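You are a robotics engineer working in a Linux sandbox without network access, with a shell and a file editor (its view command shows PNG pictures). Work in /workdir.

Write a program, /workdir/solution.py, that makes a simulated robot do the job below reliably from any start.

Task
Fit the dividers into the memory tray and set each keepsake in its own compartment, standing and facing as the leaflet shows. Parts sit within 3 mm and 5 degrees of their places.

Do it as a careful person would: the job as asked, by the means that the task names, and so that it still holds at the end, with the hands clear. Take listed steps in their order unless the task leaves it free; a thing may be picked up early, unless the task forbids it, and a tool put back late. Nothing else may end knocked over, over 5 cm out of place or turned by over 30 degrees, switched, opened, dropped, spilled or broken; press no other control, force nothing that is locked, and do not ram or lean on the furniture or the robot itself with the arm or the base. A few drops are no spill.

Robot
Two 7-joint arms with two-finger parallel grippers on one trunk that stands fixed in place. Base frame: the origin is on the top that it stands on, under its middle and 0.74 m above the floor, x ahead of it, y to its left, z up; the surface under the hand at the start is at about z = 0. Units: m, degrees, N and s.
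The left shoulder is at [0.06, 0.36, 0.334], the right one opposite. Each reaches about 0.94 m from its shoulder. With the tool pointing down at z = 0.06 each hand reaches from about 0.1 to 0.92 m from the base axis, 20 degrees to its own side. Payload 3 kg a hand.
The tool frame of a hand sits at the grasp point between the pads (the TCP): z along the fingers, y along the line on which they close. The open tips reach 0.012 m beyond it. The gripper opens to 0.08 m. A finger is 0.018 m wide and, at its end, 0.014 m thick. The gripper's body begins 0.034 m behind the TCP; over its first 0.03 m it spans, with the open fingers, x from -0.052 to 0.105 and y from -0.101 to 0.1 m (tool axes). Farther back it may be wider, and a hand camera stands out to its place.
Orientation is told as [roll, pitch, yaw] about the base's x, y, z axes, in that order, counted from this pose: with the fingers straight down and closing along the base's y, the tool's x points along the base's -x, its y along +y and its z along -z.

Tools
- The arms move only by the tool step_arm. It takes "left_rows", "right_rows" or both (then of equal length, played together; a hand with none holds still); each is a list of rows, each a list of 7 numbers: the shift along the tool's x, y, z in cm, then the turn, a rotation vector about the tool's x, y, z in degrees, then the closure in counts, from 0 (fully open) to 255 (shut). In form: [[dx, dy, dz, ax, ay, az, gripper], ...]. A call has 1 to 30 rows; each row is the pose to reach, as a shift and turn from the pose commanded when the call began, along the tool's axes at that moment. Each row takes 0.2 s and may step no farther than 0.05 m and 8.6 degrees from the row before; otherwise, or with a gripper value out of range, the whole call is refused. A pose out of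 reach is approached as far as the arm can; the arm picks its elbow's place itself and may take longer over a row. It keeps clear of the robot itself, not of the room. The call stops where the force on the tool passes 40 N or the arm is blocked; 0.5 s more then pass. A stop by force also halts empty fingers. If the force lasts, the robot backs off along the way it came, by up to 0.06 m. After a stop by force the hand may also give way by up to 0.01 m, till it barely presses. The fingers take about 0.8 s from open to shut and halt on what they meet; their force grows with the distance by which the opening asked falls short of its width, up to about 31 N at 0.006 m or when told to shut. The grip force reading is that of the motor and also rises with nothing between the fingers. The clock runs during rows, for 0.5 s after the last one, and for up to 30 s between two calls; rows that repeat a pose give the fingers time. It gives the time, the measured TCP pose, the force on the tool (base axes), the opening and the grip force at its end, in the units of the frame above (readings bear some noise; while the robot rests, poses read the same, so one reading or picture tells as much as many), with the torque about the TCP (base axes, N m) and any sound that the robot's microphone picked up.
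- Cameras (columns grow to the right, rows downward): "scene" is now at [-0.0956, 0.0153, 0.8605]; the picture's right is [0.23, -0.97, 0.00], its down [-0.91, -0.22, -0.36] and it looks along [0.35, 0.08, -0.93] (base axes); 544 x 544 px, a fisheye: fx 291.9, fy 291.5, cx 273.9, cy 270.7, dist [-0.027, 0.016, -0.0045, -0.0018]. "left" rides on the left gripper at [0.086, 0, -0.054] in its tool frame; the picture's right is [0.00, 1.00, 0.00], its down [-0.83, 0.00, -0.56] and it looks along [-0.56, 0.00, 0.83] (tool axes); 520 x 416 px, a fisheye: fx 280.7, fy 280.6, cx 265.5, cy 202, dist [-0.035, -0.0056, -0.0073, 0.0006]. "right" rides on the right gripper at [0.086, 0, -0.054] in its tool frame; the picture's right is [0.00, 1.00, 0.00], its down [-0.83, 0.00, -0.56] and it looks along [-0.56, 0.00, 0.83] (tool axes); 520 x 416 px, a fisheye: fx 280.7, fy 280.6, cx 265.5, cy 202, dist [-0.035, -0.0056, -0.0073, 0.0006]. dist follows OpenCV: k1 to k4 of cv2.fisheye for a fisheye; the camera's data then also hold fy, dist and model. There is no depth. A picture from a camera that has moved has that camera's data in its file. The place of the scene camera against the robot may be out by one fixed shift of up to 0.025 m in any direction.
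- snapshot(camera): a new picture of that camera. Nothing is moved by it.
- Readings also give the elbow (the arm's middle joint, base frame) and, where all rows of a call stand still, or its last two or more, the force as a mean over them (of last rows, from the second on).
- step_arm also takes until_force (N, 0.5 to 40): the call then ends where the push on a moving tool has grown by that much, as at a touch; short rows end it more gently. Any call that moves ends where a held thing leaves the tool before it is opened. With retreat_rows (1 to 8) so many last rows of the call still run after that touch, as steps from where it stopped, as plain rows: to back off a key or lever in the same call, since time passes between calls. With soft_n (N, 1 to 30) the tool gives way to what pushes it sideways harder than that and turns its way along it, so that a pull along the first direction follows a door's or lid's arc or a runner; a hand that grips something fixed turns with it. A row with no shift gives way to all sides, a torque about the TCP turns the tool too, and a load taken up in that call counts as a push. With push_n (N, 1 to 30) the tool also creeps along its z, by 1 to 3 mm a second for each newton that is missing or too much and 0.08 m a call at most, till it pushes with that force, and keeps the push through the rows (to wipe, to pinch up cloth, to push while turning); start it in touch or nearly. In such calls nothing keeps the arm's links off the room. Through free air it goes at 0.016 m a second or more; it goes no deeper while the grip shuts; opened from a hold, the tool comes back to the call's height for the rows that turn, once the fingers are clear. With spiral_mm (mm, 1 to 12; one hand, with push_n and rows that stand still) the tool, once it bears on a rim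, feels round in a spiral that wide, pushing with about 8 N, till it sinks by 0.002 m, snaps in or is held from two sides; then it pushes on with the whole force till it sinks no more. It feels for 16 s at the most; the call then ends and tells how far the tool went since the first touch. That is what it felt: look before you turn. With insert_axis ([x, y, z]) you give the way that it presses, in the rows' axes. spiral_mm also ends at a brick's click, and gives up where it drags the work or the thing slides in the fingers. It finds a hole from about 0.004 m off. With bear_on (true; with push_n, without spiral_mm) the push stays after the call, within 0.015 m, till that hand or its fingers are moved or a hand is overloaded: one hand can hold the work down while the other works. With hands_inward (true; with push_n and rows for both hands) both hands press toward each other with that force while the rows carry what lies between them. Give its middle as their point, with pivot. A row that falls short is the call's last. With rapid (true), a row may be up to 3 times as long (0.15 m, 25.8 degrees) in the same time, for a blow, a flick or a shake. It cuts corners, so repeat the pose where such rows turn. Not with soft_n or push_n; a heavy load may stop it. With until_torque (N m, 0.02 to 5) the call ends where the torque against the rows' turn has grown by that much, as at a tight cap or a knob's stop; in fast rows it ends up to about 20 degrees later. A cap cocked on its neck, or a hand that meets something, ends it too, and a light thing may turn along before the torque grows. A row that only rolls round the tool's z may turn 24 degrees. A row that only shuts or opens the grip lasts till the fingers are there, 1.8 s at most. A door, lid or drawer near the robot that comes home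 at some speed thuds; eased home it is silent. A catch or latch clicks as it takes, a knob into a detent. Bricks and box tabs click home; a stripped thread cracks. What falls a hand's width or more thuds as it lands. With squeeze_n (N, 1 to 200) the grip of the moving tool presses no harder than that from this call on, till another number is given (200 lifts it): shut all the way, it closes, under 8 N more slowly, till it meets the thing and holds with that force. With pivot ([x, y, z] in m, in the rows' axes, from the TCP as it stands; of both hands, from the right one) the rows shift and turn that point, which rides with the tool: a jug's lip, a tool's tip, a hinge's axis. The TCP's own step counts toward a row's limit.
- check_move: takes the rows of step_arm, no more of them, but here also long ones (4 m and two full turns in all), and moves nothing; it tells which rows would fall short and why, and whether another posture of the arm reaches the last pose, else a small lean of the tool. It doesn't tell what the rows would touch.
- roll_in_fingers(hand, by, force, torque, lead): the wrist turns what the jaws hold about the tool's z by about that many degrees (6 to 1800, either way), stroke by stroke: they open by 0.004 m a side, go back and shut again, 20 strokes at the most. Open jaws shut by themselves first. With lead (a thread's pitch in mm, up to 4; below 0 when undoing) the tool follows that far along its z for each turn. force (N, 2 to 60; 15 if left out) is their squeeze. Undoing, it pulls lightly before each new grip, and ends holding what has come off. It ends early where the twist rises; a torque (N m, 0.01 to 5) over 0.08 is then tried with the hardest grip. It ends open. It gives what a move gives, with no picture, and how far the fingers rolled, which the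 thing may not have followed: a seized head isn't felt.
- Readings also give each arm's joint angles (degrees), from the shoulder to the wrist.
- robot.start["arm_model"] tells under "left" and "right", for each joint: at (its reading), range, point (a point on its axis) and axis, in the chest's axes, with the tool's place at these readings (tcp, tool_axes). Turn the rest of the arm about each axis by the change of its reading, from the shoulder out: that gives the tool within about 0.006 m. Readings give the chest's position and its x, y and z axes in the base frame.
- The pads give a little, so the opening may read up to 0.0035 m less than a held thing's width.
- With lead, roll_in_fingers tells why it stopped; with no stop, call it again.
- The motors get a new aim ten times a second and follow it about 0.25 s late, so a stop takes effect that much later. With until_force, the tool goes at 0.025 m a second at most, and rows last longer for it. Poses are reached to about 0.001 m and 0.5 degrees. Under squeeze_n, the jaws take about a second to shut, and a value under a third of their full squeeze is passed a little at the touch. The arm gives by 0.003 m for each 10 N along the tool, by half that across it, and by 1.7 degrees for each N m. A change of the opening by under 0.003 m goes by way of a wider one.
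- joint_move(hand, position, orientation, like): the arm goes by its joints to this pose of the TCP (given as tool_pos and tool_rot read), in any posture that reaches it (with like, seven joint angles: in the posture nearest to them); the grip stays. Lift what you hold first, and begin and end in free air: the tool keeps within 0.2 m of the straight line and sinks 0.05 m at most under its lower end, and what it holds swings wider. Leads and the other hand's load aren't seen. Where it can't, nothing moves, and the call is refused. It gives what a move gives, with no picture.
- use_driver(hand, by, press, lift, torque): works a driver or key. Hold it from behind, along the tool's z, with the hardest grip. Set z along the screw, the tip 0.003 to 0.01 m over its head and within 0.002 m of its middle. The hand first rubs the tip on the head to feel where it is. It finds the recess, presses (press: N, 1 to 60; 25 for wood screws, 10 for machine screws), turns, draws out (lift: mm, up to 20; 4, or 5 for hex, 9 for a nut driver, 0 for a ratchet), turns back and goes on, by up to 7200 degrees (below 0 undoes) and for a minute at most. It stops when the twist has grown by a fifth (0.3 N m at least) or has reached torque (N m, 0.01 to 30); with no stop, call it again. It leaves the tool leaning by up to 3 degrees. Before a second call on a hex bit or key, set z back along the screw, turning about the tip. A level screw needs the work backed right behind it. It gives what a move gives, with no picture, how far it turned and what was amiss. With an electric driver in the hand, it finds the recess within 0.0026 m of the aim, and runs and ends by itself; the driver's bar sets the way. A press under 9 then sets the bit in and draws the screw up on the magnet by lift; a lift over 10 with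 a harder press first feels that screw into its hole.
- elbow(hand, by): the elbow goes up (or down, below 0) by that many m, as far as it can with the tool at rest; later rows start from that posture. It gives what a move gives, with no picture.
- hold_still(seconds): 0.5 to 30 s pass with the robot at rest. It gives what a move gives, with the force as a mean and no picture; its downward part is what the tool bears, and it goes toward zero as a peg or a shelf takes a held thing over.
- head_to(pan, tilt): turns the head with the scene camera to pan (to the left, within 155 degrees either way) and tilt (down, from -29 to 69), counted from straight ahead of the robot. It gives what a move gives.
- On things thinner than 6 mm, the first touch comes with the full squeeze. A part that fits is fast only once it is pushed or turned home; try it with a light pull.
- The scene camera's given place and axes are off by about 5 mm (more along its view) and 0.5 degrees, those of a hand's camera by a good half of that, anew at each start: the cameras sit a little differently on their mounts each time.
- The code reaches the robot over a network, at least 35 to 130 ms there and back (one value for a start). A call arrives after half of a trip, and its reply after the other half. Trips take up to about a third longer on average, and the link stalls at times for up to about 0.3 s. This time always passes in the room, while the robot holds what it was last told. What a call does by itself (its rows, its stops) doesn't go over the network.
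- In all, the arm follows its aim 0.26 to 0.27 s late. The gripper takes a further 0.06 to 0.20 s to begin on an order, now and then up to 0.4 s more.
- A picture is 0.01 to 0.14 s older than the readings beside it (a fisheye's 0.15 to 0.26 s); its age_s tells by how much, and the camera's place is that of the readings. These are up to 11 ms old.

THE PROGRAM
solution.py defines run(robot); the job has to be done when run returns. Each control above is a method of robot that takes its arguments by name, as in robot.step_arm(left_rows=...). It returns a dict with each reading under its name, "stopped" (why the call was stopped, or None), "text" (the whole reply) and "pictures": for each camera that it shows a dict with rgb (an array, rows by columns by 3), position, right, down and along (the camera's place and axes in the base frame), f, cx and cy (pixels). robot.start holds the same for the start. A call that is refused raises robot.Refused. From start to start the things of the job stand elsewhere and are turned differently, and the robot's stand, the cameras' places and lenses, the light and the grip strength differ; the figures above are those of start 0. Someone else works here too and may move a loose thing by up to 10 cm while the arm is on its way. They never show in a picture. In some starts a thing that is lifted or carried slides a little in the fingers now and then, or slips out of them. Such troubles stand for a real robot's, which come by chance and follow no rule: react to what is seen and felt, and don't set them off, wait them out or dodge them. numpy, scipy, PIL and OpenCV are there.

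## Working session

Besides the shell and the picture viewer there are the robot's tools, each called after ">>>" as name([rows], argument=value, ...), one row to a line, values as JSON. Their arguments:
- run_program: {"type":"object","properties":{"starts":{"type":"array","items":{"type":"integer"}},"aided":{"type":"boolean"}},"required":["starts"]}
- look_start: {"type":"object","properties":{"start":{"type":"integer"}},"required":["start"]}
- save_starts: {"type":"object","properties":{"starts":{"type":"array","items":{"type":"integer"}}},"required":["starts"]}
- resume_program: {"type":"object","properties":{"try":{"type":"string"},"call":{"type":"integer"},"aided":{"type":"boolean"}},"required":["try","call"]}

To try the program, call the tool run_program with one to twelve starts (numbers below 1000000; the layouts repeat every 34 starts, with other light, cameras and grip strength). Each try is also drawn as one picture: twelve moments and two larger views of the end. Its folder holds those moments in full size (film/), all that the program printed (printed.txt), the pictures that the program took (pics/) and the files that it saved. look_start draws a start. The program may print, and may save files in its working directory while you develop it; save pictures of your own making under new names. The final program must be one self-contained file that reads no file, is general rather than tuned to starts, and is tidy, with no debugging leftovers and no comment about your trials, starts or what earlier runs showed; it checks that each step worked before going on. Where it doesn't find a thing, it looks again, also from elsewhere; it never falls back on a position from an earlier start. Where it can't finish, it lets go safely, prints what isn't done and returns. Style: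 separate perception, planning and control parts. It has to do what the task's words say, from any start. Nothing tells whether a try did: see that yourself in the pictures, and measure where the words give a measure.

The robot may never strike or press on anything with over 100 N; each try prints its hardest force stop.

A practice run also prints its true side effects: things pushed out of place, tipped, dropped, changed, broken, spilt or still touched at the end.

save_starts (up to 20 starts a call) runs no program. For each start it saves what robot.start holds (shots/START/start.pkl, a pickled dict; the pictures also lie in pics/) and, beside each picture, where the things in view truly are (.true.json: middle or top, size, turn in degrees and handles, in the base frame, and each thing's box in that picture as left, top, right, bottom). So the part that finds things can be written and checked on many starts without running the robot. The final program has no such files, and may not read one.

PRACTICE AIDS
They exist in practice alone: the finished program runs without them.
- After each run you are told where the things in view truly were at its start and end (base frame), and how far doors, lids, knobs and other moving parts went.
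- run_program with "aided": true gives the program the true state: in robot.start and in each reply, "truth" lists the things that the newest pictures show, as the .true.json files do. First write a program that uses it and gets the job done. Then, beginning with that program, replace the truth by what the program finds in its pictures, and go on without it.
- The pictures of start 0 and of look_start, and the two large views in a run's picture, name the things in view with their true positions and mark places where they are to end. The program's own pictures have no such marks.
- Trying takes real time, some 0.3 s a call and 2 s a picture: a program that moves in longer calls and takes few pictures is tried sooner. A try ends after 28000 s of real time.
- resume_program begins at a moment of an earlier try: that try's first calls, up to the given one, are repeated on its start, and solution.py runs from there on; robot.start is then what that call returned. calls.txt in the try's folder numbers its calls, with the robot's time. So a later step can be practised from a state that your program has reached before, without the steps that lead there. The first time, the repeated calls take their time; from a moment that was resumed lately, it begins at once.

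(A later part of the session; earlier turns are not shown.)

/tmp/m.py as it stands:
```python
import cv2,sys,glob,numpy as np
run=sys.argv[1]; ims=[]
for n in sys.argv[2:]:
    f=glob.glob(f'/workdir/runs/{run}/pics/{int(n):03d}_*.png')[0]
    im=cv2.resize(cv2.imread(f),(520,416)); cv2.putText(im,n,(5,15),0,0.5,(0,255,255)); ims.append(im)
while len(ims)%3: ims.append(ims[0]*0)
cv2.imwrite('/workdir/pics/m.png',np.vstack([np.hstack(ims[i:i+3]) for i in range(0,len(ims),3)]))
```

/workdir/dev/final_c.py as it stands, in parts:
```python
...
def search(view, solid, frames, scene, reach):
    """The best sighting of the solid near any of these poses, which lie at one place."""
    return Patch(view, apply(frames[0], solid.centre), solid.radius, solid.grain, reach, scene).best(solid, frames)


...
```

>>> run_program(starts=[419,424,425,426,427,428,429,430,431,432,433,434])

```text
start 419: the program ran to its end; ended at 1352 s after 951 calls; force stops 0; side effects: none; picture: runs/041_start419/film.png
truly, at the start (base frame, m): memory tray middle [0.326, 0.191, 0.017], turned -82.0 degrees; long divider middle [0.467, 0.506, 0.018], turned -73.0 degrees; long divider middle [0.508, 0.518, 0.018], turned -73.0 degrees; short divider middle [0.347, 0.47, 0.018], turned -73.0 degrees; short divider middle [0.387, 0.482, 0.018], turned -73.0 degrees; short divider middle [0.427, 0.494, 0.018], turned -73.0 degrees; beach photo block middle [0.369, -0.11, 0.009], turned -34.0 degrees; yellow star middle [0.527, 0.16, 0.008], turned 61.0 degrees; toy lighthouse middle [0.488, 0.299, 0.023], turned 112.0 degrees; toy boat middle [0.522, -0.148, 0.015], turned -54.0 degrees; brass compass middle [0.422, -0.028, 0.008], turned 35.0 degrees; heart keepsake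 middle [0.156, 0.214, 0.008], turned -151.0 degrees; toy beach hut middle [0.221, -0.263, 0.017], turned 172.0 degrees; sand bottle middle [0.055, 0.131, 0.021], turned 35.0 degrees; sunset photo block middle [0.084, 0.0, 0.009], turned -173.0 degrees; toy pail middle [0.268, -0.01, 0.014], turned 36.0 degrees
truly, at the end (base frame, m): memory tray middle [0.324, 0.19, 0.017], turned -82.0 degrees; long divider middle [0.355, 0.194, 0.022], turned -82.0 degrees; long divider middle [0.294, 0.185, 0.022], turned 98.0 degrees; short divider middle [0.315, 0.251, 0.022], turned 8.0 degrees; short divider middle [0.324, 0.189, 0.022], turned -172.0 degrees; short divider middle [0.333, 0.128, 0.022], turned -172.0 degrees; beach photo block middle [0.371, 0.29, 0.018], turned -82.0 degrees; yellow star middle [0.389, 0.169, 0.018], turned 62.0 degrees; toy lighthouse middle [0.398, 0.107, 0.033], turned 127.0 degrees; toy boat middle [0.31, 0.282, 0.025], turned -81.0 degrees; brass compass middle [0.32, 0.222, 0.018], turned 98.0 degrees; heart keepsake middle [0.327, 0.158, 0.018], turned -81.0 degrees; toy beach hut middle [0.336, 0.098, 0.026], turned 97.0 degrees; sand bottle middle [0.249, 0.273, 0.03], turned 43.0 degrees; sunset photo block middle [0.258, 0.211, 0.018], turned -81.0 degrees; toy pail middle [0.267, 0.15, 0.023], turned 131.0 degrees
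long divider: the fingers didn't get round it
heart: the arm can't reach there
beach hut: it isn't where it was
pail: it can't be made out in its place
All parts are in their places.

start 424: the program ran to its end; ended at 1103 s after 801 calls; force stops 0; side effects: none; picture: runs/041_start424/film.png
truly, at the start (base frame, m): memory tray middle [0.286, -0.24, 0.017], turned -90.0 degrees; long divider middle [0.231, 0.073, 0.018], turned -71.0 degrees; long divider middle [0.27, 0.086, 0.018], turned -71.0 degrees; short divider middle [0.111, 0.032, 0.018], turned -71.0 degrees; short divider middle [0.151, 0.046, 0.018], turned -71.0 degrees; short divider middle [0.191, 0.059, 0.018], turned -71.0 degrees; beach photo block middle [0.324, -0.656, 0.009], turned -72.0 degrees; yellow star middle [0.183, -0.517, 0.008], turned 72.0 degrees; toy lighthouse middle [0.359, -0.056, 0.023], turned 65.0 degrees; toy boat middle [0.032, -0.625, 0.015], turned -62.0 degrees; brass compass middle [0.14, -0.444, 0.008], turned 92.0 degrees; heart keepsake middle [0.107, -0.556, 0.008], turned 101.0 degrees; toy beach hut middle [0.118, -0.184, 0.017], turned 113.0 degrees; sand bottle middle [0.226, -0.612, 0.021], turned -61.0 degrees; sunset photo block middle [0.432, -0.388, 0.009], turned -1.0 degrees; toy pail middle [0.362, -0.485, 0.014], turned -112.0 degrees
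truly, at the end (base frame, m): memory tray middle [0.284, -0.239, 0.017], turned -90.0 degrees; long divider middle [0.253, -0.24, 0.022], turned -90.0 degrees; long divider middle [0.316, -0.239, 0.022], turned -90.0 degrees; short divider middle [0.284, -0.178, 0.022], turned 0.0 degrees; short divider middle [0.284, -0.239, 0.022], turned 0.0 degrees; short divider middle [0.285, -0.301, 0.022], turned 0.0 degrees; beach photo block middle [0.346, -0.146, 0.018], turned -90.0 degrees; yellow star middle [0.344, -0.271, 0.018], turned 127.0 degrees; toy lighthouse middle [0.347, -0.332, 0.033], turned 87.0 degrees; toy boat middle [0.284, -0.146, 0.025], turned 90.0 degrees; brass compass middle [0.116, -0.417, 0.008], turned 97.0 degrees; heart keepsake middle [0.285, -0.269, 0.018], turned -91.0 degrees; toy beach hut middle [0.285, -0.333, 0.026], turned 91.0 degrees; sand bottle middle [0.222, -0.147, 0.03], turned 55.0 degrees; sunset photo block middle [0.222, -0.209, 0.018], turned -90.0 degrees; toy pail middle [0.223, -0.27, 0.023], turned -43.0 degrees
compass: the fingers didn't get round it
compass: no hand can get at it
compass: no hand can get at it
Not done: compass

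start 425: the program ran to its end; ended at 1035 s after 762 calls; force stops 0; side effects: none; picture: runs/041_start425/film.png
truly, at the start (base frame, m): memory tray middle [0.337, 0.156, 0.017], turned -87.0 degrees; long divider middle [0.467, 0.48, 0.018], turned -84.0 degrees; long divider middle [0.509, 0.485, 0.018], turned -84.0 degrees; short divider middle [0.342, 0.467, 0.018], turned -84.0 degrees; short divider middle [0.384, 0.471, 0.018], turned -84.0 degrees; short divider middle [0.425, 0.476, 0.018], turned -84.0 degrees; beach photo block middle [0.343, -0.104, 0.009], turned 13.0 degrees; yellow star middle [0.332, -0.178, 0.008], turned 41.0 degrees; toy lighthouse middle [0.464, -0.181, 0.023], turned -129.0 degrees; toy boat middle [0.178, -0.114, 0.015], turned -84.0 degrees; brass compass middle [0.507, 0.165, 0.008], turned -99.0 degrees; heart keepsake middle [0.315, -0.038, 0.008], turned 118.0 degrees; toy beach hut middle [0.261, -0.179, 0.017], turned 16.0 degrees; sand bottle middle [0.343, -0.248, 0.021], turned -24.0 degrees; sunset photo block middle [0.53, 0.082, 0.009], turned -55.0 degrees; toy pail middle [0.129, -0.053, 0.014], turned 101.0 degrees
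truly, at the end (base frame, m): memory tray middle [0.334, 0.157, 0.017], turned -88.0 degrees; long divider middle [0.303, 0.156, 0.022], turned -88.0 degrees; long divider middle [0.365, 0.158, 0.022], turned -88.0 degrees; short divider middle [0.332, 0.219, 0.022], turned 2.0 degrees; short divider middle [0.334, 0.157, 0.022], turned -178.0 degrees; short divider middle [0.337, 0.095, 0.022], turned -178.0 degrees; beach photo block middle [0.393, 0.253, 0.018], turned -88.0 degrees; yellow star middle [0.397, 0.13, 0.018], turned 57.0 degrees; toy lighthouse middle [0.399, 0.068, 0.033], turned -105.0 degrees; toy boat middle [0.33, 0.249, 0.025], turned 93.0 degrees; brass compass middle [0.332, 0.188, 0.018], turned -88.0 degrees; heart keepsake middle [0.335, 0.126, 0.018], turned -88.0 degrees; toy beach hut middle [0.339, 0.065, 0.026], turned 92.0 degrees; sand bottle middle [0.267, 0.248, 0.03], turned -132.0 degrees; sunset photo block middle [0.27, 0.186, 0.018], turned -88.0 degrees; toy pail middle [0.273, 0.122, 0.023], turned -132.0 degrees
sand bottle: it isn't where it was
All parts are in their places.

start 426: the program ran to its end; ended at 1043 s after 763 calls; force stops 0; side effects: none; picture: runs/041_start426/film.png
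truly, at the start (base frame, m): memory tray middle [0.331, 0.011, 0.017], turned -91.0 degrees; long divider middle [0.352, 0.362, 0.018], turned -57.0 degrees; long divider middle [0.387, 0.384, 0.018], turned -57.0 degrees; short divider middle [0.247, 0.293, 0.018], turned -57.0 degrees; short divider middle [0.282, 0.316, 0.018], turned -57.0 degrees; short divider middle [0.317, 0.339, 0.018], turned -57.0 degrees; beach photo block middle [0.236, -0.382, 0.009], turned -42.0 degrees; yellow star middle [0.511, 0.053, 0.008], turned -109.0 degrees; toy lighthouse middle [0.477, -0.188, 0.023], turned -168.0 degrees; toy boat middle [0.173, -0.147, 0.015], turned -73.0 degrees; brass compass middle [0.55, -0.304, 0.008], turned 171.0 degrees; heart keepsake middle [0.262, -0.188, 0.008], turned -169.0 degrees; toy beach hut middle [0.18, 0.082, 0.017], turned 119.0 degrees; sand bottle middle [0.495, -0.064, 0.021], turned 111.0 degrees; sunset photo block middle [0.301, -0.347, 0.009], turned -3.0 degrees; toy pail middle [0.361, -0.374, 0.014], turned 53.0 degrees
truly, at the end (base frame, m): memory tray middle [0.329, 0.009, 0.017], turned -91.0 degrees; long divider middle [0.298, 0.01, 0.022], turned -91.0 degrees; long divider middle [0.36, 0.009, 0.022], turned -91.0 degrees; short divider middle [0.331, 0.071, 0.022], turned -1.0 degrees; short divider middle [0.329, 0.01, 0.022], turned -1.0 degrees; short divider middle [0.328, -0.052, 0.022], turned -1.0 degrees; beach photo block middle [0.392, 0.102, 0.018], turned -91.0 degrees; yellow star middle [0.39, -0.025, 0.018], turned -163.0 degrees; toy lighthouse middle [0.39, -0.084, 0.033], turned -165.0 degrees; toy boat middle [0.332, 0.102, 0.025], turned -92.0 degrees; brass compass middle [0.328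, 0.042, 0.018], turned 179.0 degrees; heart keepsake middle [0.329, -0.021, 0.018], turned -91.0 degrees; toy beach hut middle [0.329, -0.084, 0.026], turned 88.0 degrees; sand bottle middle [0.269, 0.104, 0.03], turned 109.0 degrees; sunset photo block middle [0.267, 0.042, 0.018], turned -91.0 degrees; toy pail middle [0.267, -0.02, 0.023], turned 52.0 degrees
All parts are in their places.

start 427: the program ran to its end; ended at 991 s after 691 calls; force stops 0; side effects: none; picture: runs/041_start427/film.png
truly, at the start (base frame, m): memory tray middle [0.319, 0.223, 0.017], turned -91.0 degrees; long divider middle [0.303, 0.538, 0.018], turned -101.0 degrees; long divider middle [0.344, 0.53, 0.018], turned -101.0 degrees; short divider middle [0.262, 0.547, 0.018], turned -101.0 degrees; beach photo block middle [0.067, -0.116, 0.009], turned 131.0 degrees; yellow star middle [0.049, 0.118, 0.008], turned -29.0 degrees; toy lighthouse middle [0.343, 0.017, 0.023], turned -75.0 degrees; toy boat middle [0.295, -0.116, 0.015], turned -60.0 degrees; brass compass middle [0.414, 0.011, 0.008], turned 11.0 degrees; heart keepsake middle [0.127, 0.206, 0.008], turned -68.0 degrees; toy beach hut middle [0.328, -0.202, 0.017], turned -105.0 degrees; sand bottle middle [0.474, 0.188, 0.021], turned -29.0 degrees; sunset photo block middle [0.156, -0.062, 0.009], turned 112.0 degrees; toy pail middle [0.462, -0.058, 0.014], turned 2.0 degrees; tray leaflet middle [0.638, 0.286, 0.133], turned -97.0 degrees
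truly, at the end (base frame, m): memory tray middle [0.317, 0.224, 0.017], turned -91.0 degrees; long divider middle [0.287, 0.225, 0.022], turned 89.0 degrees; long divider middle [0.349, 0.224, 0.022], turned -91.0 degrees; short divider middle [0.318, 0.224, 0.022], turned 179.0 degrees; short divider middle [0.319, 0.286, 0.022], turned 179.0 degrees; short divider middle [0.317, 0.162, 0.022], turned 179.0 degrees; beach photo block middle [0.379, 0.316, 0.018], turned -91.0 degrees; yellow star middle [0.379, 0.191, 0.018], turned -91.0 degrees; toy lighthouse middle [0.378, 0.131, 0.033], turned -55.0 degrees; toy boat middle [0.318, 0.317, 0.025], turned -92.0 degrees; brass compass middle [0.317, 0.255, 0.018], turned -1.0 degrees; heart keepsake middle [0.318, 0.194, 0.018], turned -89.0 degrees; toy beach hut middle [0.315, 0.131, 0.026], turned -91.0 degrees; sand bottle middle [0.257, 0.318, 0.03], turned 106.0 degrees; sunset photo block middle [0.256, 0.256, 0.018], turned -91.0 degrees; toy pail middle [0.255, 0.195, 0.023], turned 89.0 degrees
long divider: it doesn't find the tray's wall
long divider: it doesn't find the tray's wall
compass: it lies otherwise than was thought
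heart: the arm can't reach there
All parts are in their places.

start 428: the program ran to its end; ended at 1023 s after 693 calls; force stops 0; side effects: none; picture: runs/041_start428/film.png
truly, at the start (base frame, m): memory tray middle [0.31, 0.162, 0.017], turned 179.0 degrees; long divider middle [0.41, 0.481, 0.018], turned -104.0 degrees; long divider middle [0.451, 0.471, 0.018], turned -104.0 degrees; short divider middle [0.288, 0.511, 0.018], turned -104.0 degrees; short divider middle [0.329, 0.501, 0.018], turned -104.0 degrees; short divider middle [0.369, 0.491, 0.018], turned -104.0 degrees; beach photo block middle [0.318, -0.173, 0.009], turned -27.0 degrees; yellow star middle [0.113, 0.175, 0.008], turned 7.0 degrees; toy lighthouse middle [0.513, 0.099, 0.023], turned 3.0 degrees; toy boat middle [0.429, 0.016, 0.015], turned 112.0 degrees; brass compass middle [0.246, -0.042, 0.008], turned -63.0 degrees; heart keepsake middle [0.584, -0.073, 0.008], turned -82.0 degrees; toy beach hut middle [0.328, -0.271, 0.017], turned -5.0 degrees; sand bottle middle [0.234, 0.024, 0.021], turned 77.0 degrees; sunset photo block middle [0.399, -0.137, 0.009], turned -124.0 degrees; toy pail middle [0.225, -0.214, 0.014], turned -33.0 degrees
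truly, at the end (base frame, m): memory tray middle [0.313, 0.165, 0.017], turned 179.0 degrees; long divider middle [0.313, 0.135, 0.022], turned 179.0 degrees; long divider middle [0.313, 0.196, 0.022], turned 179.0 degrees; short divider middle [0.375, 0.165, 0.022], turned 90.0 degrees; short divider middle [0.313, 0.165, 0.022], turned 89.0 degrees; short divider middle [0.251, 0.166, 0.022], turned 89.0 degrees; beach photo block middle [0.405, 0.103, 0.018], turned -180.0 degrees; yellow star middle [0.283, 0.106, 0.018], turned -37.0 degrees; toy lighthouse middle [0.219, 0.104, 0.033], turned 48.0 degrees; toy boat middle [0.405, 0.163, 0.025], turned -179.0 degrees; brass compass middle [0.344, 0.165, 0.018], turned -91.0 degrees; heart keepsake middle [0.281, 0.166, 0.018], turned 179.0 degrees; toy beach hut middle [0.22, 0.166, 0.026], turned 0.0 degrees; sand bottle middle [0.407, 0.227, 0.03], turned 31.0 degrees; sunset photo block middle [0.345, 0.226, 0.018], turned 179.0 degrees; toy pail middle [0.283, 0.229, 0.023], turned -54.0 degrees
heart: the fingers didn't get round it
sunset photo: it lies otherwise than was thought
All parts are in their places.

start 429: the program ran to its end; ended at 982 s after 719 calls; force stops 0; side effects: none; picture: runs/041_start429/film.png
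truly, at the start (base frame, m): memory tray middle [0.278, 0.126, 0.017], turned -175.0 degrees; long divider middle [0.4, 0.431, 0.018], turned -66.0 degrees; long divider middle [0.439, 0.448, 0.018], turned -66.0 degrees; short divider middle [0.285, 0.381, 0.018], turned -66.0 degrees; short divider middle [0.323, 0.398, 0.018], turned -66.0 degrees; short divider middle [0.362, 0.415, 0.018], turned -66.0 degrees; beach photo block middle [0.507, -0.034, 0.009], turned -54.0 degrees; yellow star middle [0.279, -0.087, 0.008], turned -179.0 degrees; toy lighthouse middle [0.466, 0.027, 0.023], turned 2.0 degrees; toy boat middle [0.378, -0.042, 0.015], turned 163.0 degrees; brass compass middle [0.474, -0.198, 0.008], turned 56.0 degrees; heart keepsake middle [0.338, -0.309, 0.008], turned 155.0 degrees; toy beach hut middle [0.153, -0.161, 0.017], turned -66.0 degrees; sand bottle middle [0.502, 0.168, 0.021], turned 142.0 degrees; sunset photo block middle [0.382, -0.188, 0.009], turned -164.0 degrees; toy pail middle [0.586, -0.185, 0.014], turned 43.0 degrees
truly, at the end (base frame, m): memory tray middle [0.278, 0.127, 0.017], turned -175.0 degrees; long divider middle [0.28, 0.096, 0.022], turned -175.0 degrees; long divider middle [0.275, 0.158, 0.022], turned -175.0 degrees; short divider middle [0.339, 0.132, 0.022], turned -85.0 degrees; short divider middle [0.278, 0.127, 0.022], turned -85.0 degrees; short divider middle [0.216, 0.122, 0.022], turned -85.0 degrees; beach photo block middle [0.375, 0.072, 0.018], turned -175.0 degrees; yellow star middle [0.251, 0.06, 0.018], turned -175.0 degrees; toy lighthouse middle [0.189, 0.058, 0.033], turned 52.0 degrees; toy boat middle [0.37, 0.134, 0.025], turned -173.0 degrees; brass compass middle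 [0.308, 0.13, 0.018], turned 94.0 degrees; heart keepsake middle [0.247, 0.124, 0.018], turned -176.0 degrees; toy beach hut middle [0.184, 0.119, 0.026], turned 6.0 degrees; sand bottle middle [0.365, 0.197, 0.03], turned 168.0 degrees; sunset photo block middle [0.303, 0.193, 0.018], turned -175.0 degrees; toy pail middle [0.241, 0.186, 0.023], turned 138.0 degrees
compass: it lies otherwise than was thought
All parts are in their places.

start 430: the program ran to its end; ended at 968 s after 729 calls; force stops 0; side effects: none; picture: runs/041_start430/film.png
truly, at the start (base frame, m): memory tray middle [0.273, 0.044, 0.017], turned -174.0 degrees; long divider middle [0.352, 0.311, 0.018], turned -77.0 degrees; long divider middle [0.393, 0.321, 0.018], turned -77.0 degrees; short divider middle [0.229, 0.281, 0.018], turned -77.0 degrees; short divider middle [0.27, 0.291, 0.018], turned -77.0 degrees; short divider middle [0.311, 0.301, 0.018], turned -77.0 degrees; beach photo block middle [0.542, -0.222, 0.009], turned -19.0 degrees; yellow star middle [0.239, -0.348, 0.008], turned 131.0 degrees; toy lighthouse middle [0.459, 0.002, 0.023], turned 86.0 degrees; toy boat middle [0.34, -0.269, 0.015], turned -115.0 degrees; brass compass middle [0.474, -0.107, 0.008], turned -162.0 degrees; heart keepsake middle [0.381, -0.347, 0.008], turned 92.0 degrees; toy beach hut middle [0.22, -0.269, 0.017], turned -175.0 degrees; sand bottle middle [0.249, -0.208, 0.021], turned -18.0 degrees; sunset photo block middle [0.222, -0.142, 0.009], turned -64.0 degrees; toy pail middle [0.458, -0.443, 0.014], turned 111.0 degrees
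truly, at the end (base frame, m): memory tray middle [0.272, 0.045, 0.017], turned -174.0 degrees; long divider middle [0.275, 0.015, 0.022], turned 6.0 degrees; long divider middle [0.269, 0.076, 0.022], turned 6.0 degrees; short divider middle [0.334, 0.052, 0.022], turned -84.0 degrees; short divider middle [0.272, 0.046, 0.022], turned -84.0 degrees; short divider middle [0.21, 0.039, 0.022], turned -84.0 degrees; beach photo block middle [0.371, -0.007, 0.018], turned -174.0 degrees; yellow star middle [0.246, -0.021, 0.018], turned 114.0 degrees; toy lighthouse middle [0.187, -0.027, 0.033], turned 69.0 degrees; toy boat middle [0.366, 0.057, 0.025], turned -174.0 degrees; brass compass middle [0.303, 0.049, 0.018], turned -173.0 degrees; heart keepsake middle [0.241, 0.042, 0.018], turned -174.0 degrees; toy beach hut middle [0.18, 0.034, 0.026], turned -174.0 degrees; sand bottle middle [0.358, 0.116, 0.03], turned -12.0 degrees; sunset photo block middle [0.296, 0.11, 0.018], turned -174.0 degrees; toy pail middle [0.234, 0.104, 0.023], turned -132.0 degrees
boat: it isn't where it was
sunset photo: it lies otherwise than was thought
All parts are in their places.

start 431: the program ran to its end; ended at 938 s after 663 calls; force stops 0; side effects: none; picture: runs/041_start431/film.png
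truly, at the start (base frame, m): memory tray middle [0.341, 0.15, 0.017], turned 1.0 degrees; long divider middle [0.382, 0.399, 0.018], turned -76.0 degrees; long divider middle [0.423, 0.409, 0.018], turned -76.0 degrees; short divider middle [0.26, 0.369, 0.018], turned -76.0 degrees; short divider middle [0.301, 0.379, 0.018], turned -76.0 degrees; short divider middle [0.341, 0.389, 0.018], turned -76.0 degrees; beach photo block middle [0.071, -0.191, 0.009], turned 113.0 degrees; yellow star middle [0.241, -0.299, 0.008], turned -139.0 degrees; toy lighthouse middle [0.321, -0.011, 0.023], turned -10.0 degrees; toy boat middle [0.118, 0.064, 0.015], turned -10.0 degrees; brass compass middle [0.49, -0.265, 0.008], turned -25.0 degrees; heart keepsake middle [0.377, -0.13, 0.008], turned -20.0 degrees; toy beach hut middle [0.471, -0.058, 0.017], turned -178.0 degrees; sand bottle middle [0.241, -0.058, 0.021], turned -140.0 degrees; sunset photo block middle [0.257, -0.172, 0.009], turned -127.0 degrees; toy pail middle [0.529, 0.093, 0.014], turned -171.0 degrees
truly, at the end (base frame, m): memory tray middle [0.341, 0.148, 0.017], turned 1.0 degrees; long divider middle [0.34, 0.179, 0.022], turned 1.0 degrees; long divider middle [0.341, 0.118, 0.022], turned -179.0 degrees; short divider middle [0.279, 0.147, 0.022], turned -89.0 degrees; short divider middle [0.341, 0.148, 0.022], turned -89.0 degrees; short divider middle [0.403, 0.149, 0.022], turned -89.0 degrees; beach photo block middle [0.247, 0.209, 0.018], turned 1.0 degrees; yellow star middle [0.368, 0.211, 0.018], turned 73.0 degrees; toy lighthouse middle [0.433, 0.213, 0.033], turned -8.0 degrees; toy boat middle [0.247, 0.146, 0.025], turned 1.0 degrees; brass compass middle [0.309, 0.148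, 0.018], turned 1.0 degrees; heart keepsake middle [0.372, 0.148, 0.018], turned 3.0 degrees; toy beach hut middle [0.434, 0.15, 0.026], turned -179.0 degrees; sand bottle middle [0.249, 0.085, 0.03], turned -94.0 degrees; sunset photo block middle [0.311, 0.086, 0.018], turned 1.0 degrees; toy pail middle [0.372, 0.087, 0.023], turned -125.0 degrees
beach photo: the arm can't reach there
compass: it lies otherwise than was thought
sunset photo: it lies otherwise than was thought
All parts are in their places.

start 432: the program ran to its end; ended at 963 s after 713 calls; force stops 0; side effects: none; picture: runs/041_start432/film.png
truly, at the start (base frame, m): memory tray middle [0.361, 0.126, 0.017], turned -90.0 degrees; long divider middle [0.377, 0.44, 0.018], turned -99.0 degrees; long divider middle [0.419, 0.434, 0.018], turned -99.0 degrees; short divider middle [0.253, 0.459, 0.018], turned -99.0 degrees; short divider middle [0.294, 0.453, 0.018], turned -99.0 degrees; short divider middle [0.336, 0.447, 0.018], turned -99.0 degrees; beach photo block middle [0.079, -0.172, 0.009], turned -70.0 degrees; yellow star middle [0.244, -0.187, 0.008], turned 179.0 degrees; toy lighthouse middle [0.51, -0.037, 0.023], turned 54.0 degrees; toy boat middle [0.484, -0.194, 0.015], turned -34.0 degrees; brass compass middle [0.312, -0.092, 0.008], turned -154.0 degrees; heart keepsake middle [0.194, 0.132, 0.008], turned 165.0 degrees; toy beach hut middle [0.476, -0.103, 0.017], turned 80.0 degrees; sand bottle middle [0.182, 0.008, 0.021], turned -124.0 degrees; sunset photo block middle [0.37, -0.163, 0.009], turned 76.0 degrees; toy pail middle [0.156, -0.136, 0.014], turned -41.0 degrees
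truly, at the end (base frame, m): memory tray middle [0.358, 0.127, 0.017], turned -90.0 degrees; long divider middle [0.328, 0.127, 0.022], turned -90.0 degrees; long divider middle [0.39, 0.127, 0.022], turned 90.0 degrees; short divider middle [0.359, 0.189, 0.022], turned -180.0 degrees; short divider middle [0.358, 0.126, 0.022], turned 0.0 degrees; short divider middle [0.359, 0.065, 0.022], turned 0.0 degrees; beach photo block middle [0.42, 0.219, 0.018], turned -90.0 degrees; yellow star middle [0.421, 0.094, 0.018], turned -162.0 degrees; toy lighthouse middle [0.42, 0.034, 0.033], turned 97.0 degrees; toy boat middle [0.358, 0.22, 0.025], turned -93.0 degrees; brass compass middle [0.358, 0.158, 0.018], turned -180.0 degrees; heart keepsake middle [0.359, 0.097, 0.018], turned -90.0 degrees; toy beach hut middle [0.359, 0.035, 0.026], turned 90.0 degrees; sand bottle middle [0.296, 0.22, 0.03], turned -148.0 degrees; sunset photo block middle [0.296, 0.157, 0.018], turned -88.0 degrees; toy pail middle [0.294, 0.095, 0.023], turned 6.0 degrees
compass: it lies otherwise than was thought
All parts are in their places.

start 433: the program ran to its end; ended at 996 s after 708 calls; force stops 0; side effects: none; picture: runs/041_start433/film.png
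truly, at the start (base frame, m): memory tray middle [0.316, -0.197, 0.017], turned -99.0 degrees; long divider middle [0.287, 0.124, 0.018], turned -113.0 degrees; long divider middle [0.326, 0.108, 0.018], turned -113.0 degrees; short divider middle [0.171, 0.172, 0.018], turned -113.0 degrees; short divider middle [0.209, 0.156, 0.018], turned -113.0 degrees; short divider middle [0.248, 0.14, 0.018], turned -113.0 degrees; beach photo block middle [0.535, -0.492, 0.009], turned 63.0 degrees; yellow star middle [0.112, -0.131, 0.008], turned 46.0 degrees; toy lighthouse middle [0.166, -0.542, 0.023], turned -16.0 degrees; toy boat middle [0.407, -0.436, 0.015], turned -74.0 degrees; brass compass middle [0.321, -0.456, 0.008], turned 126.0 degrees; heart keepsake middle [0.424, -0.593, 0.008], turned 90.0 degrees; toy beach hut middle [0.333, -0.573, 0.017], turned 3.0 degrees; sand bottle middle [0.517, -0.365, 0.021], turned -165.0 degrees; sunset photo block middle [0.264, -0.533, 0.009], turned -24.0 degrees; toy pail middle [0.526, -0.424, 0.014], turned -175.0 degrees
truly, at the end (base frame, m): memory tray middle [0.313, -0.197, 0.017], turned -99.0 degrees; long divider middle [0.283, -0.192, 0.022], turned -99.0 degrees; long divider middle [0.344, -0.202, 0.022], turned -99.0 degrees; short divider middle [0.323, -0.136, 0.022], turned -9.0 degrees; short divider middle [0.313, -0.197, 0.022], turned 171.0 degrees; short divider middle [0.304, -0.258, 0.022], turned -9.0 degrees; beach photo block middle [0.389, -0.114, 0.018], turned -98.0 degrees; yellow star middle [0.367, -0.238, 0.018], turned 117.0 degrees; toy lighthouse middle [0.361, -0.298, 0.033], turned 16.0 degrees; toy boat middle [0.327, -0.104, 0.025], turned -98.0 degrees; brass compass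 middle [0.318, -0.167, 0.018], turned 171.0 degrees; heart keepsake middle [0.308, -0.227, 0.018], turned -99.0 degrees; toy beach hut middle [0.298, -0.289, 0.026], turned 82.0 degrees; sand bottle middle [0.266, -0.097, 0.03], turned -108.0 degrees; sunset photo block middle [0.257, -0.157, 0.018], turned -99.0 degrees; toy pail middle [0.246, -0.219, 0.023], turned -96.0 degrees
heart: it lies otherwise than was thought
All parts are in their places.

start 434: the program ran to its end; ended at 1163 s after 829 calls; force stops 0; side effects: none; picture: runs/041_start434/film.png
truly, at the start (base frame, m): memory tray middle [0.336, 0.01, 0.017], turned -90.0 degrees; long divider middle [0.36, 0.328, 0.018], turned -92.0 degrees; long divider middle [0.402, 0.327, 0.018], turned -92.0 degrees; short divider middle [0.234, 0.332, 0.018], turned -92.0 degrees; short divider middle [0.276, 0.331, 0.018], turned -92.0 degrees; short divider middle [0.318, 0.33, 0.018], turned -92.0 degrees; beach photo block middle [0.371, -0.423, 0.009], turned 95.0 degrees; yellow star middle [0.149, -0.025, 0.008], turned 85.0 degrees; toy lighthouse middle [0.312, -0.166, 0.023], turned 144.0 degrees; toy boat middle [0.554, -0.246, 0.015], turned 133.0 degrees; brass compass middle [0.285, -0.329, 0.008], turned -21.0 degrees; heart keepsake middle [0.48, -0.236, 0.008], turned -50.0 degrees; toy beach hut middle [0.483, -0.035, 0.017], turned 39.0 degrees; sand bottle middle [0.43, -0.176, 0.021], turned 57.0 degrees; sunset photo block middle [0.192, -0.314, 0.009], turned -32.0 degrees; toy pail middle [0.387, -0.341, 0.014], turned -38.0 degrees
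truly, at the end (base frame, m): memory tray middle [0.333, 0.012, 0.017], turned -90.0 degrees; long divider middle [0.302, 0.012, 0.022], turned -90.0 degrees; long divider middle [0.365, 0.011, 0.022], turned -90.0 degrees; short divider middle [0.334, 0.074, 0.022], turned 0.0 degrees; short divider middle [0.333, 0.012, 0.022], turned 0.0 degrees; short divider middle [0.333, -0.051, 0.022], turned 0.0 degrees; beach photo block middle [0.394, 0.105, 0.018], turned -91.0 degrees; yellow star middle [0.393, -0.02, 0.018], turned 126.0 degrees; toy lighthouse middle [0.395, -0.082, 0.033], turned -170.0 degrees; toy boat middle [0.334, 0.105, 0.025], turned -90.0 degrees; brass compass middle [0.333, 0.042, 0.018], turned -1.0 degrees; heart keepsake middle [0.333, -0.019, 0.018], turned -91.0 degrees; toy beach hut middle [0.332, -0.081, 0.026], turned 90.0 degrees; sand bottle middle [0.271, 0.106, 0.03], turned 56.0 degrees; sunset photo block middle [0.272, 0.042, 0.018], turned -89.0 degrees; toy pail middle [0.27, -0.018, 0.023], turned -32.0 degrees
compass: it isn't where it was
heart: it slipped out of the fingers
sunset photo: it lies otherwise than was thought
sunset photo: it can't be made out in the fingers
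sunset photo: it can't be made out in the fingers
sunset photo: it can't be made out in the fingers
All parts are in their places.
```

```bash
cd /workdir; python dev/chk.py <<'E'
419 324 190 -82 355 194 -82 294 185 98 315 251 8 324 189 -172 333 128 -172 371 290 -82 389 169 62 398 107 127 310 282 -81 320 222 98 327 158 -81 336 98 97 249 273 43 258 211 -81 267 150 131
424 284 -239 -90 253 -240 -90 316 -239 -90 284 -178 0 284 -239 0 285 -301 0 346 -146 -90 344 -271 127 347 -332 87 284 -146 90 116 -417 97 285 -269 -91 285 -333 91 222 -147 55 222 -209 -90 223 -270 -43
425 334 157 -88 303 156 -88 365 158 -88 332 219 2 334 157 -178 337 95 -178 393 253 -88 397 130 57 399 68 -105 330 249 93 332 188 -88 335 126 -88 339 65 92 267 248 -132 270 186 -88 273 122 -132
426 329 9 -91 298 10 -91 360 9 -91 331 71 -1 329 10 -1 328 -52 -1 392 102 -91 390 -25 -163 390 -84 -165 332 102 -92 328 42 179 329 -21 -91 329 -84 88 269 104 109 267 42 -91 267 -20 52
427 317 224 -91 287 225 89 349 224 -91 318 224 179 319 286 179 317 162 179 379 316 -91 379 191 -91 378 131 -55 318 317 -92 317 255 -1 318 194 -89 315 131 -91 257 318 106 256 256 -91 255 195 89
428 313 165 179 313 135 179 313 196 179 375 165 90 313 165 89 251 166 89 405 103 -180 283 106 -37 219 104 48 405 163 -179 344 165 -91 281 166 179 220 166 0 407 227 31 345 226 179 283 229 -54
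429 278 127 -175 280 96 -175 275 158 -175 339 132 -85 278 127 -85 216 122 -85 375 72 -175 251 60 -175 189 58 52 370 134 -173 308 130 94 247 124 -176 184 119 6 365 197 168 303 193 -175 241 186 138
430 272 45 -174 275 15 6 269 76 6 334 52 -84 272 46 -84 210 39 -84 371 -7 -174 246 -21 114 187 -27 69 366 57 -174 303 49 -173 241 42 -174 180 34 -174 358 116 -12 296 110 -174 234 104 -132
431 341 148 1 340 179 1 341 118 -179 279 147 -89 341 148 -89 403 149 -89 247 209 1 368 211 73 433 213 -8 247 146 1 309 148 1 372 148 3 434 150 -179 249 85 -94 311 86 1 372 87 -125
432 358 127 -90 328 127 -90 390 127 90 359 189 -180 358 126 0 359 65 0 420 219 -90 421 94 -162 420 34 97 358 220 -93 358 158 -180 359 97 -90 359 35 90 296 220 -148 296 157 -88 294 95 6
433 313 -197 -99 283 -192 -99 344 -202 -99 323 -136 -9 313 -197 171 304 -258 -9 389 -114 -98 367 -238 117 361 -298 16 327 -104 -98 318 -167 171 308 -227 -99 298 -289 82 266 -97 -108 257 -157 -99 246 -219 -96
434 333 12 -90 302 12 -90 365 11 -90 334 74 0 333 12 0 333 -51 0 394 105 -91 393 -20 126 395 -82 -170 334 105 -90 333 42 -1 333 -19 -91 332 -81 90 271 106 56 272 42 -89 270 -18 -32
E
ls runs/041_start424/pics/*.png | sed 's#.*/##; s#.png##' | tr '\n' ' ' | cut -c480-1200; ls -d runs/*start* | python -c "
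import sys,re
print([l.strip() for l in sys.stdin if int(re.search(r'start(\d+)',l).group(1))%34==424%34])"
```

```text
419 OK  dividers 0.6 mm; worst shift 1.8 (heart); worst turn 1.2 (hut)
424 BAD dividers 0.7 mm; worst shift 268.0 (compass); worst turn 6.7 (compass)
425 OK  dividers 0.6 mm; worst shift 1.8 (bottle); worst turn 0.9 (star)
426 OK  dividers 0.7 mm; worst shift 2.4 (compass); worst turn 0.8 (boat)
427 OK  dividers 0.5 mm; worst shift 2.3 (star); worst turn 2.0 (heart)
428 OK  dividers 0.8 mm; worst shift 1.6 (boat); worst turn 1.6 (boat)
429 OK  dividers 0.5 mm; worst shift 1.7 (sunset); worst turn 2.2 (boat)
430 OK  dividers 0.6 mm; worst shift 2.5 (boat); worst turn 1.0 (compass)
431 OK  dividers 0.9 mm; worst shift 1.3 (light); worst turn 2.0 (heart)
432 OK  dividers 1.0 mm; worst shift 2.7 (pail); worst turn 3.0 (boat)
433 OK  dividers 0.5 mm; worst shift 1.6 (bottle); worst turn 1.0 (boat)
434 OK  dividers 0.9 mm; worst shift 1.8 (beach); worst turn 1.3 (sunset)
mean {'beach': 1.0, 'star': 1.1, 'light': 1.0, 'boat': 1.1, 'compass': 23.2, 'heart': 0.8, 'hut': 1.1, 'bottle': 0.8, 'sunset': 0.8, 'pail': 1.1}
t 385_right 391_right 394_right 398_right 404_right 410_left 417_left 421_left 424_left 428_left 434_left 437_left 439_left 447_left 455_right 458_right 463_right 470_right 473_right 477_right 484_right 488_right 491_right 501_right 505_right 508_right 537_left 540_left 544_left 550_left 553_left 555_left 561_left 569_left 572_left 576_left 588_left 591_left 593_left 599_left 602_left 605_left 609_left 614_left 617_left 620_left 627_left 630_left 633_left 638_left 643_left 646_left 649_left 657_left 665_right 668_right 673_right 680_right 683_right 686_right 692_right 699_left 702_left 707_left 714_left 717_left 720_left 728_left 736_right 740_right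 745_right 753_right 756_right 758_right 764_right 772_left 781_
['runs/020_start50', 'runs/023_start84', 'runs/028_start152', 'runs/033_start220', 'runs/036_start322', 'runs/041_start424']
```

View /workdir/runs/041_start424/film.png

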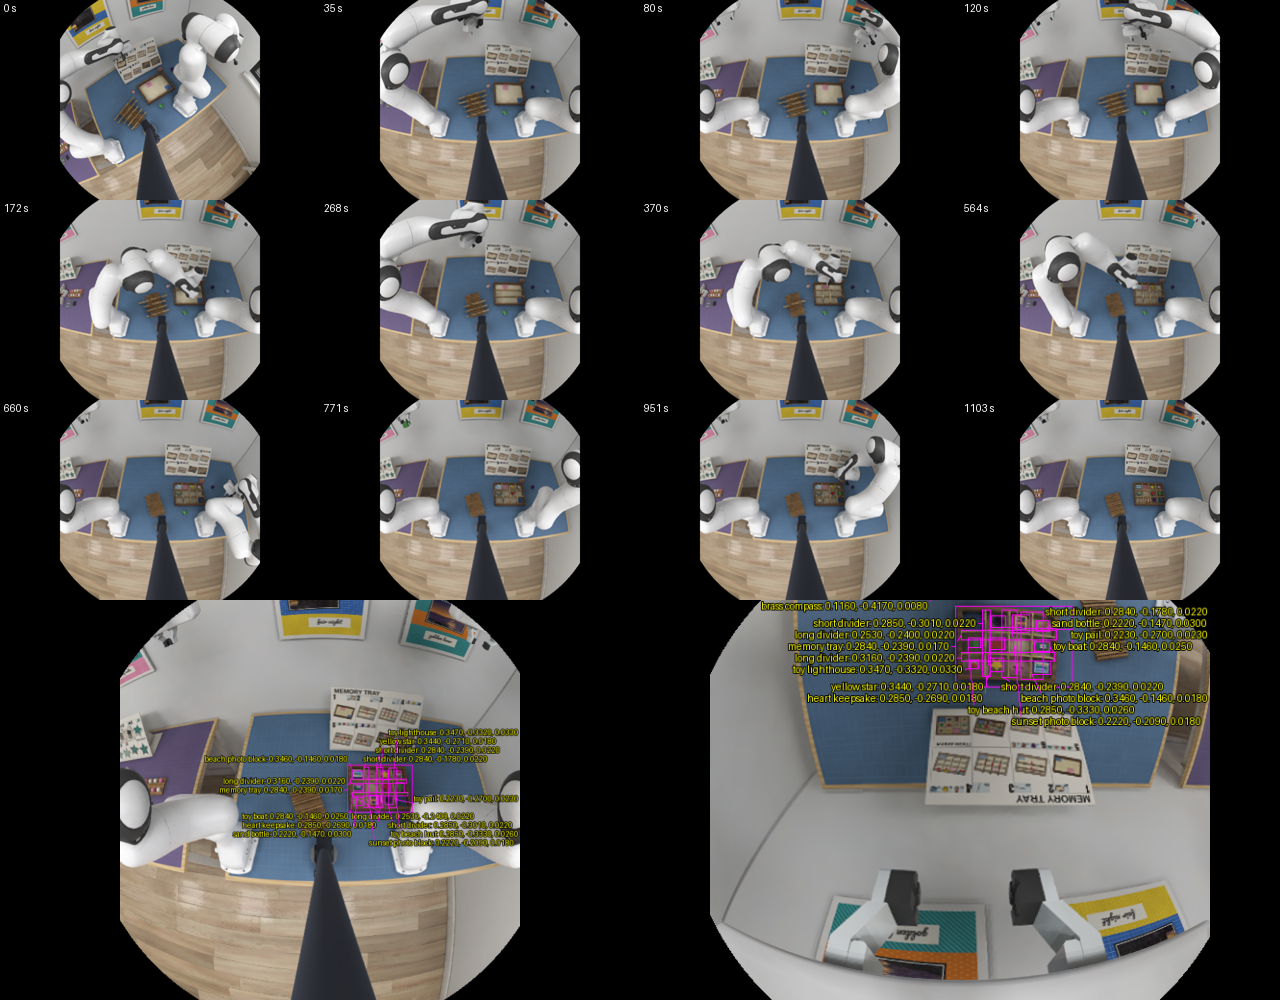

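```bash
cd /workdir; python /tmp/m.py 041_start424 484 488 491 501 505 508; python /dev/stdin <<'E'
import json
for n in (455,458,463,470,473,477,484,488,491,501,505,508):
    d=json.load(open(f'/workdir/runs/041_start424/pics/{n}_right.json')); print(n,d['position'],d['along'])
E
for r in 020_start50 023_start84 028_start152 033_start220 036_start322; do echo $r; grep -E "^\[[0-9]+\] compass" runs/$r/notes.txt | cut -c1-110; done; cp pics/m.png pics/m2.png; python /tmp/m.py 041_start424 455 458 463 470 473 477
```

```text
455 [0.028, -0.6208, 0.1839] [0.0376, -0.0616, -0.9974]
458 [0.0106, -0.5878, 0.1413] [0.0354, -0.0609, -0.9975]
463 [0.0095, -0.5887, 0.1095] [0.0356, -0.061, -0.9975]
470 [0.281, -0.1522, 0.194] [0.0033, 0.0713, -0.9975]
473 [0.2817, -0.19, 0.1513] [0.0039, 0.0776, -0.997]
477 [0.2807, -0.1918, 0.1217] [0.0027, 0.1015, -0.9948]
484 [0.2829, -0.152, 0.1934] [-0.0073, 0.0787, -0.9969]
488 [0.1803, -0.4817, 0.1946] [-0.2003, 0.1809, -0.9629]
491 [0.1388, -0.4444, 0.1393] [-0.2016, 0.187, -0.9614]
501 [0.149, -0.4681, 0.2573] [0.0803, -0.1396, -0.987]
505 [0.099, -0.5574, 0.1838] [0.0568, -0.0444, -0.9974]
508 [0.0693, -0.533, 0.1269] [0.0569, -0.0445, -0.9974]
020_start50
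[1341] compass: it is nowhere to be seen
[1379] compass: it is nowhere to be seen
[1417] compass: it is nowhere to be seen
[1453] compass: it is nowhere to be seen
[1488] compass: it is nowhere to be seen
[1523] compass: it is nowhere to be seen
[1561] compass: it is nowhere to be seen
[1599] compass: it is nowhere to be seen
[1634] compass: it is nowhere to be seen
[1672] compass: it is nowhere to be seen
[1710] compass: it is nowhere to be seen
[3506] compass: it is nowhere to be seen
[3540] compass: it is nowhere to be seen
[3574] compass: it is nowhere to be seen
[3609] compass: it is nowhere to be seen
[3644] compass: it is nowhere to be seen
[3679] compass: it is nowhere to be seen
[3713] compass: it is nowhere to be seen
[3747] compass: it is nowhere to be seen
[3781] compass: it is nowhere to be seen
[3816] compass: it is nowhere to be seen
[3850] compass: it is nowhere to be seen
023_start84
[532] compass right 9.5 False Grip(width=np.float64(35.07249634685263), tips=6.5, angle=45, x=np.float64(4.949
[543] compass: it slipped out of the fingers
[574] compass: no hand can get at it
[872] compass: no hand can get at it
028_start152
[433] compass right 12.4 False 35 [10. 10. 19.] 50 50 0
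[445] compass: the fingers didn't get round it
[446] compass right 12.3 False 36 [ 5.  5. 22.] 56 56 0
[471] compass left 5.2 True 36 [ 0.  0. 19.] 0 0 0
033_start220
[456] compass right 12.3 False 36 [ 5.  5. 22.] 56 56 0
[482] compass left 5.1 True 36 [ 0.  0. 19.] 0 0 0
[501] compass: it slipped out of the fingers
[514] compass left 3.9 False 36 [ 2.  0. 19.] 0 13 0
[536] compass left 5.1 True 36 [ 0.  0. 19.] 0 0 0
036_start322
```

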